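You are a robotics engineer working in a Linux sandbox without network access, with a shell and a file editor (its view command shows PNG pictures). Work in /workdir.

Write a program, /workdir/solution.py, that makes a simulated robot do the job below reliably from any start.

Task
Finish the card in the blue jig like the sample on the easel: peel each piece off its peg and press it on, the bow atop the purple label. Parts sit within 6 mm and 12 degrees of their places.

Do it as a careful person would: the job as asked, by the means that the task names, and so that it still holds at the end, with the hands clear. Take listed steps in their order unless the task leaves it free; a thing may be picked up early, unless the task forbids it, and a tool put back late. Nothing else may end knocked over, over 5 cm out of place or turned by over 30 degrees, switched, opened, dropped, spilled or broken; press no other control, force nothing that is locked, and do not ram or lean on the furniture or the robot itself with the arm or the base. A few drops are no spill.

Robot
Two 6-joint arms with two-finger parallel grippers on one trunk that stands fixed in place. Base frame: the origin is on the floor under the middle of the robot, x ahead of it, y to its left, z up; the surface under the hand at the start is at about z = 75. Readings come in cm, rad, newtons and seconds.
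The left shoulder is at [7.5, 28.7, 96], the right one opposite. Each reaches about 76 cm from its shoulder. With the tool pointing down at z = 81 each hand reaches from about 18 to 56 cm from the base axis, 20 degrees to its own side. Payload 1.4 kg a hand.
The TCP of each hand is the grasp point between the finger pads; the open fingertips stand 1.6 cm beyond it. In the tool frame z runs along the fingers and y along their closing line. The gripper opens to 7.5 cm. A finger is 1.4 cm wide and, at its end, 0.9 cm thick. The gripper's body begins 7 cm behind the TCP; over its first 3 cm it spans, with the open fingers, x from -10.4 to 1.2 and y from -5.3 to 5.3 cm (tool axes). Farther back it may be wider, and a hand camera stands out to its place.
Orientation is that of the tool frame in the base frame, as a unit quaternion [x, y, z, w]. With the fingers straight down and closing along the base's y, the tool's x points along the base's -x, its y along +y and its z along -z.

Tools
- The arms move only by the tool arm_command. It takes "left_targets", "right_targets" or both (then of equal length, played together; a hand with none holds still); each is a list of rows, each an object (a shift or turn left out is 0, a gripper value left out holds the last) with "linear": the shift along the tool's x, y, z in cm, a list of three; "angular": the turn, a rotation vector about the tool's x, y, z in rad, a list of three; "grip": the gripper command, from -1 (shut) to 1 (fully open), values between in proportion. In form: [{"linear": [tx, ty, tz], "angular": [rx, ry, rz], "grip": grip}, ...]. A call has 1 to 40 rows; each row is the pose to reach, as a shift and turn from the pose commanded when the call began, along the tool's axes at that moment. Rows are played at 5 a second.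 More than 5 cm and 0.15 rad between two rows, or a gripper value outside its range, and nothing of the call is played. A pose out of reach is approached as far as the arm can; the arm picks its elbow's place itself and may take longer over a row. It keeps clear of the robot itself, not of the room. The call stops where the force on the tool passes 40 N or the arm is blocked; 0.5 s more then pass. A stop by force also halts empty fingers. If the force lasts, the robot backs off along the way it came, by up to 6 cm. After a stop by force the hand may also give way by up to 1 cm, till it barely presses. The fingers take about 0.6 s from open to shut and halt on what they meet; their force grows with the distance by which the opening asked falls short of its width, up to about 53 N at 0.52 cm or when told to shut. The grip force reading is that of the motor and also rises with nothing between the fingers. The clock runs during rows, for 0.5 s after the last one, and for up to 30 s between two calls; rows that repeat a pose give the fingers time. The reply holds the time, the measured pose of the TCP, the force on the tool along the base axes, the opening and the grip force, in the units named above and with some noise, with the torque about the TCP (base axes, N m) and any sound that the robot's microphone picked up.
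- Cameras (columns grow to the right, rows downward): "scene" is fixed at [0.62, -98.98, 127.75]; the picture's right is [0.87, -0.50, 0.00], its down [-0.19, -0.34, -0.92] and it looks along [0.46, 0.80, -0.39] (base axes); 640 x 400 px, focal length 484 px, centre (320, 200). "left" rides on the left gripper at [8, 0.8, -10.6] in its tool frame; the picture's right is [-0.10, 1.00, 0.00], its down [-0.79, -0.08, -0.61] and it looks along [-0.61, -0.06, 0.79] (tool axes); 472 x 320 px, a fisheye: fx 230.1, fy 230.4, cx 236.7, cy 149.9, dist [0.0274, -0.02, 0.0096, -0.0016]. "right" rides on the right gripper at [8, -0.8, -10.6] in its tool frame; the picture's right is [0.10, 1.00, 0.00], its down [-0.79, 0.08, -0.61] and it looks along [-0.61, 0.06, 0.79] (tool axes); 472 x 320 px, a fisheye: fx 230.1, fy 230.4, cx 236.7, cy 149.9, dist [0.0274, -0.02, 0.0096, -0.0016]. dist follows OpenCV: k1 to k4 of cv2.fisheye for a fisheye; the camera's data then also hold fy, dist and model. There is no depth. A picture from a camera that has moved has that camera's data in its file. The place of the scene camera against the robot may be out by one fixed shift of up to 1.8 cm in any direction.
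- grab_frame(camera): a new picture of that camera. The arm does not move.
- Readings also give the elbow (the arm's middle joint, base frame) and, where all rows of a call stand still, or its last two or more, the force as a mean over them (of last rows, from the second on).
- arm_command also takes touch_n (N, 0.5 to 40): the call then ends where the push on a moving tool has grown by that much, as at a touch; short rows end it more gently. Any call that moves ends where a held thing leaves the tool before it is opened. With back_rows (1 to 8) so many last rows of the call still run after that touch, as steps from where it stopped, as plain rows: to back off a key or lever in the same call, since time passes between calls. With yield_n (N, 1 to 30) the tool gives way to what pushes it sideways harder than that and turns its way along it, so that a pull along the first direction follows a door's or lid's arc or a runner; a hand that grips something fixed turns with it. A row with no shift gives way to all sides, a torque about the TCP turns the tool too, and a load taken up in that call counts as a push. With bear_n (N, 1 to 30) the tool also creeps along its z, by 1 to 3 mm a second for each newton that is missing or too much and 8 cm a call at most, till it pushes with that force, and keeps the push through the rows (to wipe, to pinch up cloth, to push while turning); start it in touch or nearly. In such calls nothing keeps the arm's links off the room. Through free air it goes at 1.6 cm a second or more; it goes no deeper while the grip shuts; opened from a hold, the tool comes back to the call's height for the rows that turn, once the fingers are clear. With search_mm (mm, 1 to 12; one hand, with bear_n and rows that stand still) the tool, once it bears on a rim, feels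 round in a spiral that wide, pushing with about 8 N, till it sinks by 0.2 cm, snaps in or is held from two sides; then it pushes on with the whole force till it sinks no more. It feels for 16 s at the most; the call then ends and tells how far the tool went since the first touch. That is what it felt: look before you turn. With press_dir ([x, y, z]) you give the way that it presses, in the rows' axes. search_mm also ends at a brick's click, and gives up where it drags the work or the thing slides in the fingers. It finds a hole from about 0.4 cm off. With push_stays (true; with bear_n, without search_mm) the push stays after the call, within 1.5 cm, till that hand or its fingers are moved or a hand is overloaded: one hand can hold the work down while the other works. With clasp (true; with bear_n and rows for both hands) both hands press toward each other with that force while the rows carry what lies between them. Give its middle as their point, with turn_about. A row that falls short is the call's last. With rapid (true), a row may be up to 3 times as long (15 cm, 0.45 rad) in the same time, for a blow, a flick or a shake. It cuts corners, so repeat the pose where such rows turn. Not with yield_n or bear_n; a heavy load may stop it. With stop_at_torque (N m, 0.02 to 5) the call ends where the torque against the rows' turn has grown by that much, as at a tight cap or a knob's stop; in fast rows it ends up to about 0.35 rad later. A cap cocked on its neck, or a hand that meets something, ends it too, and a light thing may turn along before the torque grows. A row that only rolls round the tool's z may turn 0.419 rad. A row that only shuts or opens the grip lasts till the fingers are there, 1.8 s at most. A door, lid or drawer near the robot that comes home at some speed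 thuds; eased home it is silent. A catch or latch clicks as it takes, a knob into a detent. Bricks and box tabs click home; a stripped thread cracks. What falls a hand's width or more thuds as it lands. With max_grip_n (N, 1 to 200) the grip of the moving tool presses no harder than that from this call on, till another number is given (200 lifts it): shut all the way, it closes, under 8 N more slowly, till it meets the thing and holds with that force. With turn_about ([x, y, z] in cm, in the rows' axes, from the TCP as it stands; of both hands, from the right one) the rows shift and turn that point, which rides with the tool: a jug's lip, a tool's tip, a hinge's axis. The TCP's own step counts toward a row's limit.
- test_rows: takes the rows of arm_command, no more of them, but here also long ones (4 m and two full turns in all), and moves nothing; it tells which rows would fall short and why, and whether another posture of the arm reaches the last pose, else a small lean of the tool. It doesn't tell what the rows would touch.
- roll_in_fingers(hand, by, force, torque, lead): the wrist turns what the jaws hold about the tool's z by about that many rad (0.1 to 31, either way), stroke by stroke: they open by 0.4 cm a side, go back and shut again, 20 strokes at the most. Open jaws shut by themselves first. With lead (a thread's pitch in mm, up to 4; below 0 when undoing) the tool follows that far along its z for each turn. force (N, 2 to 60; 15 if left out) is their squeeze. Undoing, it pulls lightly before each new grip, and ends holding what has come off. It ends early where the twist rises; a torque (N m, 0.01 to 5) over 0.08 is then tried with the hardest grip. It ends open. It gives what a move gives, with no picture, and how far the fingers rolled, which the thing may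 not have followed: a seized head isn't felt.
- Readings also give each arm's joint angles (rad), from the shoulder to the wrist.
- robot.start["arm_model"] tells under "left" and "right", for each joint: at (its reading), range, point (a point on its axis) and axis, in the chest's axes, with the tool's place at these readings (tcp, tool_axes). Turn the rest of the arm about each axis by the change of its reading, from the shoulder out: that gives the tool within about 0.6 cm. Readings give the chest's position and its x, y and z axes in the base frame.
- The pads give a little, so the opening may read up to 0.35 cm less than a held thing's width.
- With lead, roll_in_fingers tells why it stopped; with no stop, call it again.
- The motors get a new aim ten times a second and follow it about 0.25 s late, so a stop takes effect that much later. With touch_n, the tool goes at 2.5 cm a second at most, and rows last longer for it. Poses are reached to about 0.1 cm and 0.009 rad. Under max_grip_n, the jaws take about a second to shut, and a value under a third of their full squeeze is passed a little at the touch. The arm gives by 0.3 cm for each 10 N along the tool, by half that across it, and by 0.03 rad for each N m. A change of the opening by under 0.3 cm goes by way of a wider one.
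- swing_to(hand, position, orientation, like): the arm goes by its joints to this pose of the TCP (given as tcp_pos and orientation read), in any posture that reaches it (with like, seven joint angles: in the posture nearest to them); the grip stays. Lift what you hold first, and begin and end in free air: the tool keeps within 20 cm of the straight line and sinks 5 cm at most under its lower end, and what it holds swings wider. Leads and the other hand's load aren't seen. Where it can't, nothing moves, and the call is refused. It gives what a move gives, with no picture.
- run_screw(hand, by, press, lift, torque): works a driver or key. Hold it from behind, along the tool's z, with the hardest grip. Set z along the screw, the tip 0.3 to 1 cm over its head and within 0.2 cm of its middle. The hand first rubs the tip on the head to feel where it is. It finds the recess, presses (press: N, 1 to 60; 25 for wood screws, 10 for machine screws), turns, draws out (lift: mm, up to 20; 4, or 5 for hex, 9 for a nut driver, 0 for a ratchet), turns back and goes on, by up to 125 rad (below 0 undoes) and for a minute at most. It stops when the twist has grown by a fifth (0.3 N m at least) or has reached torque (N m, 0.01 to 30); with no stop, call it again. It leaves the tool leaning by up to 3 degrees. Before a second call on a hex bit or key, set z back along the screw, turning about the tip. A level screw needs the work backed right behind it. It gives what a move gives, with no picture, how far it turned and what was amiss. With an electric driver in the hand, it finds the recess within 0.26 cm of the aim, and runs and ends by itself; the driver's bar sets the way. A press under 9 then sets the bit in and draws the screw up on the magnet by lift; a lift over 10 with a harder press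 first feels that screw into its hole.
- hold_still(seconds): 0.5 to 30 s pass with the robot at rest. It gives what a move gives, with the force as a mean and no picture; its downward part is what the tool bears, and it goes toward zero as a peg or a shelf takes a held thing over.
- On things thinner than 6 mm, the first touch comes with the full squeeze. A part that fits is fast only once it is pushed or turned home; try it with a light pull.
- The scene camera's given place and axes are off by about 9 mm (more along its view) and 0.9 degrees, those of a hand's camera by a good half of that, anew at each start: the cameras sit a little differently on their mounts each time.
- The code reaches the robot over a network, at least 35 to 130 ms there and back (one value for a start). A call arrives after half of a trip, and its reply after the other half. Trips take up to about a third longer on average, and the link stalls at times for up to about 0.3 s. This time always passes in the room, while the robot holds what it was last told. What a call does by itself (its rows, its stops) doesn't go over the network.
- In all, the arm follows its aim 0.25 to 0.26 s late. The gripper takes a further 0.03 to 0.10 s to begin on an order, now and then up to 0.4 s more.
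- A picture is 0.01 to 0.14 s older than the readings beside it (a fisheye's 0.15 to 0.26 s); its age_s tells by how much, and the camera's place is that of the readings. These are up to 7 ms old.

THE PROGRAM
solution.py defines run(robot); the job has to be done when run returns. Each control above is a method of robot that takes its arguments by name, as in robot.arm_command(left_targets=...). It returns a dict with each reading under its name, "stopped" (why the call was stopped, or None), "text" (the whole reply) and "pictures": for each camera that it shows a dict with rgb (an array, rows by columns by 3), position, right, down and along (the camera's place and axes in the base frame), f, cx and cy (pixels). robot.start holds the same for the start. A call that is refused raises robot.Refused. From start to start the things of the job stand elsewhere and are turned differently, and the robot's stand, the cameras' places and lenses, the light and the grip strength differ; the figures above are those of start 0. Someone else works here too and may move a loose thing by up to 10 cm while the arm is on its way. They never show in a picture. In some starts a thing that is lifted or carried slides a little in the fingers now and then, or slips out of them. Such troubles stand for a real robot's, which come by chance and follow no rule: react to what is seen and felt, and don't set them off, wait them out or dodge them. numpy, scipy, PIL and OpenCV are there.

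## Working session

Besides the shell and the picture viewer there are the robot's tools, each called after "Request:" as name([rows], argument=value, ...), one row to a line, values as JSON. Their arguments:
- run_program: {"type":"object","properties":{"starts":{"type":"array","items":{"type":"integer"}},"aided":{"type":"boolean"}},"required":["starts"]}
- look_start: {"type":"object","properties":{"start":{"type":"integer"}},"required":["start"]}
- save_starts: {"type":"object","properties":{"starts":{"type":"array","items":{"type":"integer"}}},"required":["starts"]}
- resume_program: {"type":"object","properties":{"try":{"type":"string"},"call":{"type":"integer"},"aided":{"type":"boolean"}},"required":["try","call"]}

Start 0 reads:
t: 0.0
left_tcp_pos: [25.71, 8.81, 101.88]
left_orientation: [0.002, 1.0, 0.001, -0.003]
left_contact_force: [-1.0, 0.1, 0.5]
left_ft_torque: [-0.02, 0.01, -0.04]
left_finger_gap: 7.5
left_gripper_force: 0.1
left_joint angles: [0.719, 0.206, 0.0, 1.442, 1.501, 1.569, 0.716]
left_elbow: [11.5, 25.2, 121.7]
right_tcp_pos: [31.04, -12.36, 96.79]
right_orientation: [0.0, 1.0, 0.005, 0.001]
right_contact_force: [0.4, -0.3, 0.3]
right_ft_torque: [0.0, 0.01, 0.03]
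right_finger_gap: 7.5
right_gripper_force: 0.0
right_joint angles: [0.538, 0.267, 0.0, 1.573, 1.299, 1.566, 0.536]
right_elbow: [13.7, -25.6, 121.27]
chest position: [0.02, -0.0, 96.0]
chest axes: [[1.0, 0.0, 0.0], [0.0, 1.0, 0.0], [0.0, 0.0, 1.0]]
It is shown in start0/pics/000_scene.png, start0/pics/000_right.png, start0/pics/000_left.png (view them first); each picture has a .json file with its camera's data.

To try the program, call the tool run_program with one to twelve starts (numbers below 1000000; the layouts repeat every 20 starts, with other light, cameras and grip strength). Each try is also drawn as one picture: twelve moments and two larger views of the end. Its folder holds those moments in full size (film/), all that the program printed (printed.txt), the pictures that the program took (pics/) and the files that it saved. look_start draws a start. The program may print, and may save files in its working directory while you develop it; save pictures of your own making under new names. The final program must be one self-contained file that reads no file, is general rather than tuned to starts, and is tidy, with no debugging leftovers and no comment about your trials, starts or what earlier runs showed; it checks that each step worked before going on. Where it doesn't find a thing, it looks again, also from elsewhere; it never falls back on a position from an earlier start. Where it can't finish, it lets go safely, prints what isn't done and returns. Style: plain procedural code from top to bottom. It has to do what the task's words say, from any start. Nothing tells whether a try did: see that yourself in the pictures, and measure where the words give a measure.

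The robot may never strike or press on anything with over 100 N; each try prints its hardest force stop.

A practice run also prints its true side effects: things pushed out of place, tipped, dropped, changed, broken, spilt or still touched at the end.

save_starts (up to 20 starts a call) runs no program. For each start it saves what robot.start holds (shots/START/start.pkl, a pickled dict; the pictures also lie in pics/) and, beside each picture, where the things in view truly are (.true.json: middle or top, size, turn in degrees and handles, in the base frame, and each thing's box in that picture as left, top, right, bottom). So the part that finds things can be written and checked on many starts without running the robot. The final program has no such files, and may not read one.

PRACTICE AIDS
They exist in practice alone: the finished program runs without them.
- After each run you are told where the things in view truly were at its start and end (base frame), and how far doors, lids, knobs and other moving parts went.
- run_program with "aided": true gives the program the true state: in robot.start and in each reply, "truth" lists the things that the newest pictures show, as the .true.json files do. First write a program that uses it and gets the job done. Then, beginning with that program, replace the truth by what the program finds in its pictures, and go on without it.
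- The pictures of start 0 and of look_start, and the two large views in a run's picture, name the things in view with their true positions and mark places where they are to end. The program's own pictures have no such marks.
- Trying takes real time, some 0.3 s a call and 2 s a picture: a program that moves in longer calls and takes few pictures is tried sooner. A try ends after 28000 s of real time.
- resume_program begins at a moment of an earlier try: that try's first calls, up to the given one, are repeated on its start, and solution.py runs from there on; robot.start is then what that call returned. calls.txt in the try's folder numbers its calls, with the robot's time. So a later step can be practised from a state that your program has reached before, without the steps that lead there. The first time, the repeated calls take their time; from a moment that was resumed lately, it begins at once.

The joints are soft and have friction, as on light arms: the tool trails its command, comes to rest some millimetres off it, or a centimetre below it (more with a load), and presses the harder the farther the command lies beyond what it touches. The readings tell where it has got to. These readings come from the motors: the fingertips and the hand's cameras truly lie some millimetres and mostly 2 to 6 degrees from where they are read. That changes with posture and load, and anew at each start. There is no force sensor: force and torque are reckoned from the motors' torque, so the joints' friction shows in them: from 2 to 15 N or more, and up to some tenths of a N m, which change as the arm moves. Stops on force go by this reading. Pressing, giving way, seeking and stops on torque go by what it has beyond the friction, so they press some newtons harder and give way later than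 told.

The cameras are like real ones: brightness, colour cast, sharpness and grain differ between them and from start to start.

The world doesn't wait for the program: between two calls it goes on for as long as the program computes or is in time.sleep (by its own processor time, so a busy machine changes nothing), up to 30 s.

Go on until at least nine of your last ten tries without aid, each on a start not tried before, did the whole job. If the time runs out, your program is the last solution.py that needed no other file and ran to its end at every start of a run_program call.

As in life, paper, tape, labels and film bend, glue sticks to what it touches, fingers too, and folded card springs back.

```bash
cd /workdir; ls -laR . | head -50; cat start0/pics/*.json; nproc; python3 -c "import cv2, scipy, numpy; print(cv2.__version__, scipy.__version__, numpy.__version__)"
```

```text
.:
total 16
drwxr-xr-x  4 agent agent 4096 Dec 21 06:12 .
drwxr-xr-x 22 root  root  4096 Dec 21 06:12 ..
drwxr-xr-x  2 agent agent 4096 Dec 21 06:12 pics
drwxr-xr-x  3 agent agent 4096 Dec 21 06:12 start0

./pics:
total 8
drwxr-xr-x 2 agent agent 4096 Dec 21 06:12 .
drwxr-xr-x 4 agent agent 4096 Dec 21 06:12 ..

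./start0:
total 12
drwxr-xr-x 3 agent agent 4096 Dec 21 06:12 .
drwxr-xr-x 4 agent agent 4096 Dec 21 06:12 ..
drwxr-xr-x 2 agent agent 4096 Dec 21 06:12 pics

./start0/pics:
total 864
drwxr-xr-x 2 agent agent   4096 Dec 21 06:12 .
drwxr-xr-x 3 agent agent   4096 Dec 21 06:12 ..
-rw-r--r-- 1 agent agent    270 Jan  1  1970 000_left.json
-rw-r--r-- 1 agent agent 237493 Jan  1  1970 000_left.png
-rw-r--r-- 1 agent agent    271 Jan  1  1970 000_right.json
-rw-r--r-- 1 agent agent 224361 Jan  1  1970 000_right.png
-rw-r--r-- 1 agent agent    193 Jan  1  1970 000_scene.json
-rw-r--r-- 1 agent agent 397548 Jan  1  1970 000_scene.png
{"position": [17.82, 9.72, 112.67], "right": [0.0998, 0.995, 0.0014], "down": [0.7901, -0.0801, 0.6077], "along": [0.6048, -0.0596, -0.7942], "f": 230.1, "cx": 236.7, "cy": 149.9, "fy": 230.4, "dist": [0.0274, -0.02, 0.0096, -0.0016], "model": "fisheye", "age_s": 0.194}{"position": [23.25, -13.21, 107.42], "right": [-0.0985, 0.9951, 0.0068], "down": [0.786, 0.0736, 0.6138], "along": [0.6103, 0.0659, -0.7894], "f": 230.1, "cx": 236.7, "cy": 149.9, "fy": 230.4, "dist": [0.0274, -0.02, 0.0096, -0.0016], "model": "fisheye", "age_s": 0.188}{"position": [0.62, -98.98, 127.75], "right": [0.8681, -0.4965, 0.0], "down": [-0.1946, -0.3403, -0.92], "along": [0.4567, 0.7986, -0.392], "f": 483.6, "cx": 320.0, "cy": 200.0, "age_s": 0.097}2
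4.12.0 1.16.1 2.3.5
```

View /workdir/start0/pics/000_scene.png

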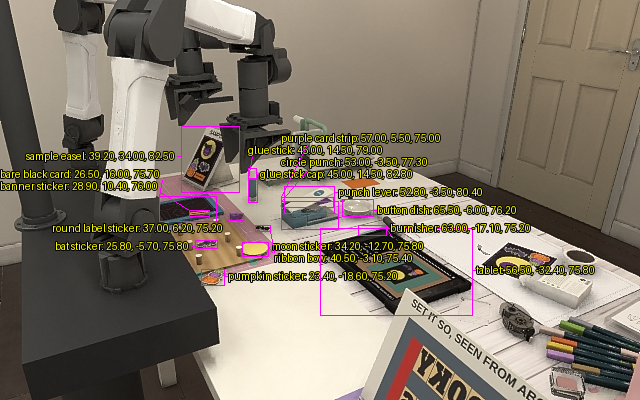

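View /workdir/start0/pics/000_right.png

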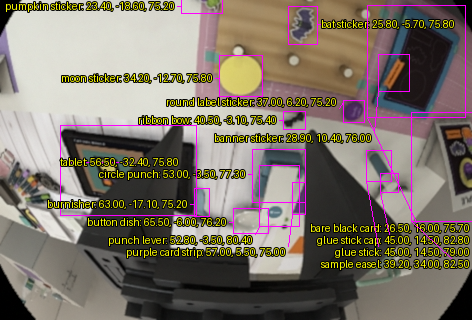

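View /workdir/start0/pics/000_left.png

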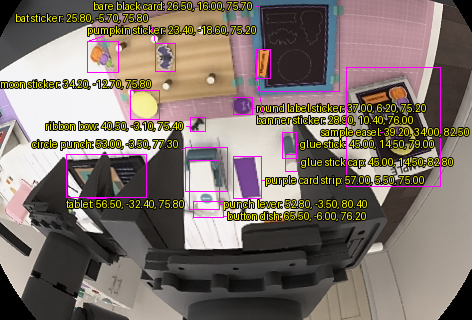

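Request:
save_starts(starts=[0,1,2,3,4,5,6,7,8,9,10,11,12,13,14,15,16,17,18,19])

```text
shots/0: start.pkl, pics/000_scene.true.json, pics/000_right.true.json, pics/000_left.true.json
shots/1: start.pkl, pics/000_scene.true.json, pics/000_right.true.json, pics/000_left.true.json
shots/2: start.pkl, pics/000_scene.true.json, pics/000_right.true.json, pics/000_left.true.json
shots/3: start.pkl, pics/000_scene.true.json, pics/000_right.true.json, pics/000_left.true.json
shots/4: start.pkl, pics/000_scene.true.json, pics/000_right.true.json, pics/000_left.true.json
shots/5: start.pkl, pics/000_scene.true.json, pics/000_right.true.json, pics/000_left.true.json
shots/6: start.pkl, pics/000_scene.true.json, pics/000_right.true.json, pics/000_left.true.json
shots/7: start.pkl, pics/000_scene.true.json, pics/000_right.true.json, pics/000_left.true.json
shots/8: start.pkl, pics/000_scene.true.json, pics/000_right.true.json, pics/000_left.true.json
shots/9: start.pkl, pics/000_scene.true.json, pics/000_right.true.json, pics/000_left.true.json
shots/10: start.pkl, pics/000_scene.true.json, pics/000_right.true.json, pics/000_left.true.json
shots/11: start.pkl, pics/000_scene.true.json, pics/000_right.true.json, pics/000_left.true.json
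shots/12: start.pkl, pics/000_scene.true.json, pics/000_right.true.json, pics/000_left.true.json
shots/13: start.pkl, pics/000_scene.true.json, pics/000_right.true.json, pics/000_left.true.json
shots/14: start.pkl, pics/000_scene.true.json, pics/000_right.true.json, pics/000_left.true.json
shots/15: start.pkl, pics/000_scene.true.json, pics/000_right.true.json, pics/000_left.true.json
shots/16: start.pkl, pics/000_scene.true.json, pics/000_right.true.json, pics/000_left.true.json
shots/17: start.pkl, pics/000_scene.true.json, pics/000_right.true.json, pics/000_left.true.json
shots/18: start.pkl, pics/000_scene.true.json, pics/000_right.true.json, pics/000_left.true.json
shots/19: start.pkl, pics/000_scene.true.json, pics/000_right.true.json, pics/000_left.true.json
```

```bash
cd /workdir; ls -R shots/0; cat shots/0/pics/000_left.true.json; echo; python3 -c "
import pickle
d=pickle.load(open('shots/0/start.pkl','rb'))
for k,v in d.items():
    if k=='pictures':
        for c,p in v.items(): print(c,{a:(b if a!='rgb' else b.shape) for a,b in p.items()})
    else: print(k,':',v)
"
```

```text
shots/0:
pics
start.pkl

shots/0/pics:
000_left.json
000_left.png
000_left.true.json
000_right.json
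000_right.png
000_right.true.json
000_scene.json
000_scene.png
000_scene.true.json
{"time_s": 0.0, "things": [{"name": "moon sticker", "centre": [34.2, -12.7, 75.8], "size": [5.9, 5.9, 0.4], "yaw": -134.0, "tilt": 0, "foot_top_z": [75.6, 76.0], "box": [130, 90, 159, 119]}, {"name": "round label sticker", "centre": [37.0, 6.2, 75.2], "size": [3.6, 3.6, 0.4], "yaw": -177.0, "tilt": 0, "foot_top_z": [75.0, 75.4], "box": [233, 97, 252, 114]}, {"name": "pumpkin sticker", "centre": [23.4, -18.6, 75.2], "size": [3.8, 5.9, 0.4], "yaw": -50.0, "tilt": 0, "foot_top_z": [75.0, 75.4], "box": [87, 41, 118, 72]}, {"name": "bat sticker", "centre": [25.8, -5.7, 75.8], "size": [4.8, 2.8, 0.4], "yaw": 173.0, "tilt": 0, "foot_top_z": [75.6, 76.0], "box": [155, 43, 175, 71]}, {"name": "banner sticker", "centre": [28.9, 10.4, 76.0], "size": [5.0, 1.6, 0.4], "yaw": -11.0, "tilt": 0, "foot_top_z": [75.8, 76.2], "box": [256, 49, 270, 78]}, {"name": "ribbon bow", "centre": [40.5, -3.1, 75.4], "size": [3.4, 2.0, 0.8], "yaw": 134.0, "tilt": 0, "foot_top_z": [75.0, 75.8], "box": [190, 117, 205, 131]}, {"name": "bare black card", "centre": [26.5, 16.0, 75.7], "size": [10.8, 14.0, 0.2], "yaw": -90.0, "tilt": 0, "foot_top_z": [75.6, 75.8], "box": [259, -1, 339, 91]}, {"name": "glue stick cap", "centre": [45.0, 14.5, 82.8], "size": [2.2, 2.2, 2.4], "yaw": 90.0, "tilt": 0, "foot_top_z": [81.6, 84.0], "box": [285, 154, 297, 171]}, {"name": "punch lever", "centre": [52.8, -3.5, 80.4], "moves": "turns", "axis": [0.0, 1.0, 0.0], "pivot": [47.8, -3.5, 79.0], "now": -0.0, "shut_open": [0.0, 17.0], "box": [189, 160, 219, 209]}, {"name": "circle punch", "centre": [53.0, -3.5, 77.3], "size": [6.6, 13.0, 4.6], "yaw": 90.0, "tilt": 0, "foot_top_z": [75.0, 79.6], "box": [185, 147, 227, 191]}, {"name": "glue stick",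 "centre": [45.0, 14.5, 79.0], "size": [2.2, 2.2, 8.1], "yaw": 90.0, "tilt": 0, "foot_top_z": [75.0, 83.1], "box": [282, 132, 296, 158]}, {"name": "sample easel", "centre": [39.2, 34.0, 82.5], "size": [13.0, 12.2, 14.9], "yaw": -76.0, "tilt": 0, "foot_top_z": [75.0, 89.9], "box": [346, 67, 440, 186]}, {"name": "tablet", "centre": [56.5, -32.4, 75.8], "size": [27.3, 18.4, 1.6], "yaw": 90.0, "tilt": 0, "foot_top_z": [75.0, 76.6], "box": [66, 154, 146, 197]}, {"name": "purple card strip", "centre": [57.0, 5.5, 75.0], "size": [4.8, 14.0, 0.0], "yaw": 93.0, "tilt": 0, "foot_top_z": [75.0, 75.0], "box": [233, 156, 261, 198]}, {"name": "burnisher", "centre": [63.0, -17.1, 75.2], "size": [3.6, 8.9, 0.5], "yaw": 90.0, "tilt": 0, "foot_top_z": [75.0, 75.5]}, {"name": "button dish", "centre": [65.5, -6.0, 76.2], "size": [8.0, 7.8, 2.4], "yaw": 90.0, "tilt": 0, "foot_top_z": [75.0, 77.4], "box": [193, 201, 223, 217]}]}
stopped : None
text : t: 0.0
left_tcp_pos: [25.71, 8.81, 101.88]
left_orientation: [0.002, 1.0, 0.001, -0.003]
left_contact_force: [-1.0, 0.1, 0.5]
left_ft_torque: [-0.02, 0.01, -0.04]
left_finger_gap: 7.5
left_gripper_force: 0.1
left_joint angles: [0.719, 0.206, 0.0, 1.442, 1.501, 1.569, 0.716]
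left_elbow: [11.5, 25.2, 121.7]
right_tcp_pos: [31.04, -12.36, 96.79]
right_orientation: [0.0, 1.0, 0.005, 0.001]
right_contact_force: [0.4, -0.3, 0.3]
right_ft_torque: [0.0, 0.01, 0.03]
right_finger_gap: 7.5
right_gripper_force: 0.0
right_joint angles: [0.538, 0.267, 0.0, 1.573, 1.299, 1.566, 0.536]
right_elbow: [13.7, -25.6, 121.27]
chest position: [0.02, -0.0, 96.0]
chest axes: [[1.0, 0.0, 0.0], [0.0, 1.0, 0.0], [0.0, 0.0, 1.0]]
t : 0.0
left_tcp_pos : [25.71, 8.81, 101.88]
left_orientation : [0.002, 1.0, 0.001, -0.003]
left_contact_force : [-1.0, 0.1, 0.5]
left_ft_torque : [-0.02, 0.01, -0.04]
left_finger_gap : 7.5
left_gripper_force : 0.1
left_joint angles : [0.719, 0.206, 0.0, 1.442, 1.501, 1.569, 0.716]
left_elbow : [11.5, 25.2, 121.7]
right_tcp_pos : [31.04, -12.36, 96.79]
right_orientation : [0.0, 1.0, 0.005, 0.001]
right_contact_force : [0.4, -0.3, 0.3]
right_ft_torque : [0.0, 0.01, 0.03]
right_finger_gap : 7.5
right_gripper_force : 0.0
right_joint angles : [0.538, 0.267, 0.0, 1.573, 1.299, 1.566, 0.536]
right_elbow : [13.7, -25.6, 121.27]
chest position : [0.02, -0.0, 96.0]
chest axes : [[1.0, 0.0, 0.0], [0.0, 1.0, 0.0], [0.0, 0.0, 1.0]]
scene {'position': array([  0.62, -98.98, 127.75]), 'right': array([ 0.8681, -0.4965,  0.    ]), 'down': array([-0.1946, -0.3403, -0.92  ]), 'along': array([ 0.4567,  0.7986, -0.392 ]), 'f': 483.6, 'cx': 320.0, 'cy': 200.0, 'age_s': 0.097, 'rgb': (400, 640, 3)}
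right {'position': array([ 23.25, -13.21, 107.42]), 'right': array([-0.0985,  0.9951,  0.0068]), 'down': array([0.786 , 0.0736, 0.6138]), 'along': array([ 0.6103,  0.0659, -0.7894]), 'f': 230.1, 'cx': 236.7, 'cy': 149.9, 'fy': 230.4, 'dist': array([ 0.0274, -0.02  ,  0.0096, -0.0016]), 'model': 'fisheye', 'age_s': 0.188, 'rgb': (320, 472, 3)}
left {'position': array([ 17.82,   9.72, 112.67]), 'right': array([0.0998, 0.995 , 0.0014]), 'down': array([ 0.7901, -0.0801,  0.6077]), 'along': array([ 0.6048, -0.0596, -0.7942]), 'f': 230.1, 'cx': 236.7, 'cy': 149.9, 'fy': 230.4, 'dist': array([ 0.0274, -0.02  ,  0.0096, -0.0016]), 'model': 'fisheye', 'age_s': 0.194, 'rgb': (320, 472, 3)}
```

```bash
cd /workdir; mkdir -p v; cat > up.py <<'E'
import sys,cv2
# up.py in out scale [x0 y0 x1 y1]
im=cv2.imread(sys.argv[1]); s=float(sys.argv[3])
if len(sys.argv)>4:
    x0,y0,x1,y1=map(int,sys.argv[4:8]); im=im[y0:y1,x0:x1]
cv2.imwrite(sys.argv[2],cv2.resize(im,None,fx=s,fy=s,interpolation=cv2.INTER_CUBIC))
E
python3 up.py shots/0/pics/000_left.png v/a.png 3; python3 up.py shots/0/pics/000_right.png v/b.png 3; python3 up.py shots/0/pics/000_scene.png v/c.png 2.3
```

```text
(no output)
```

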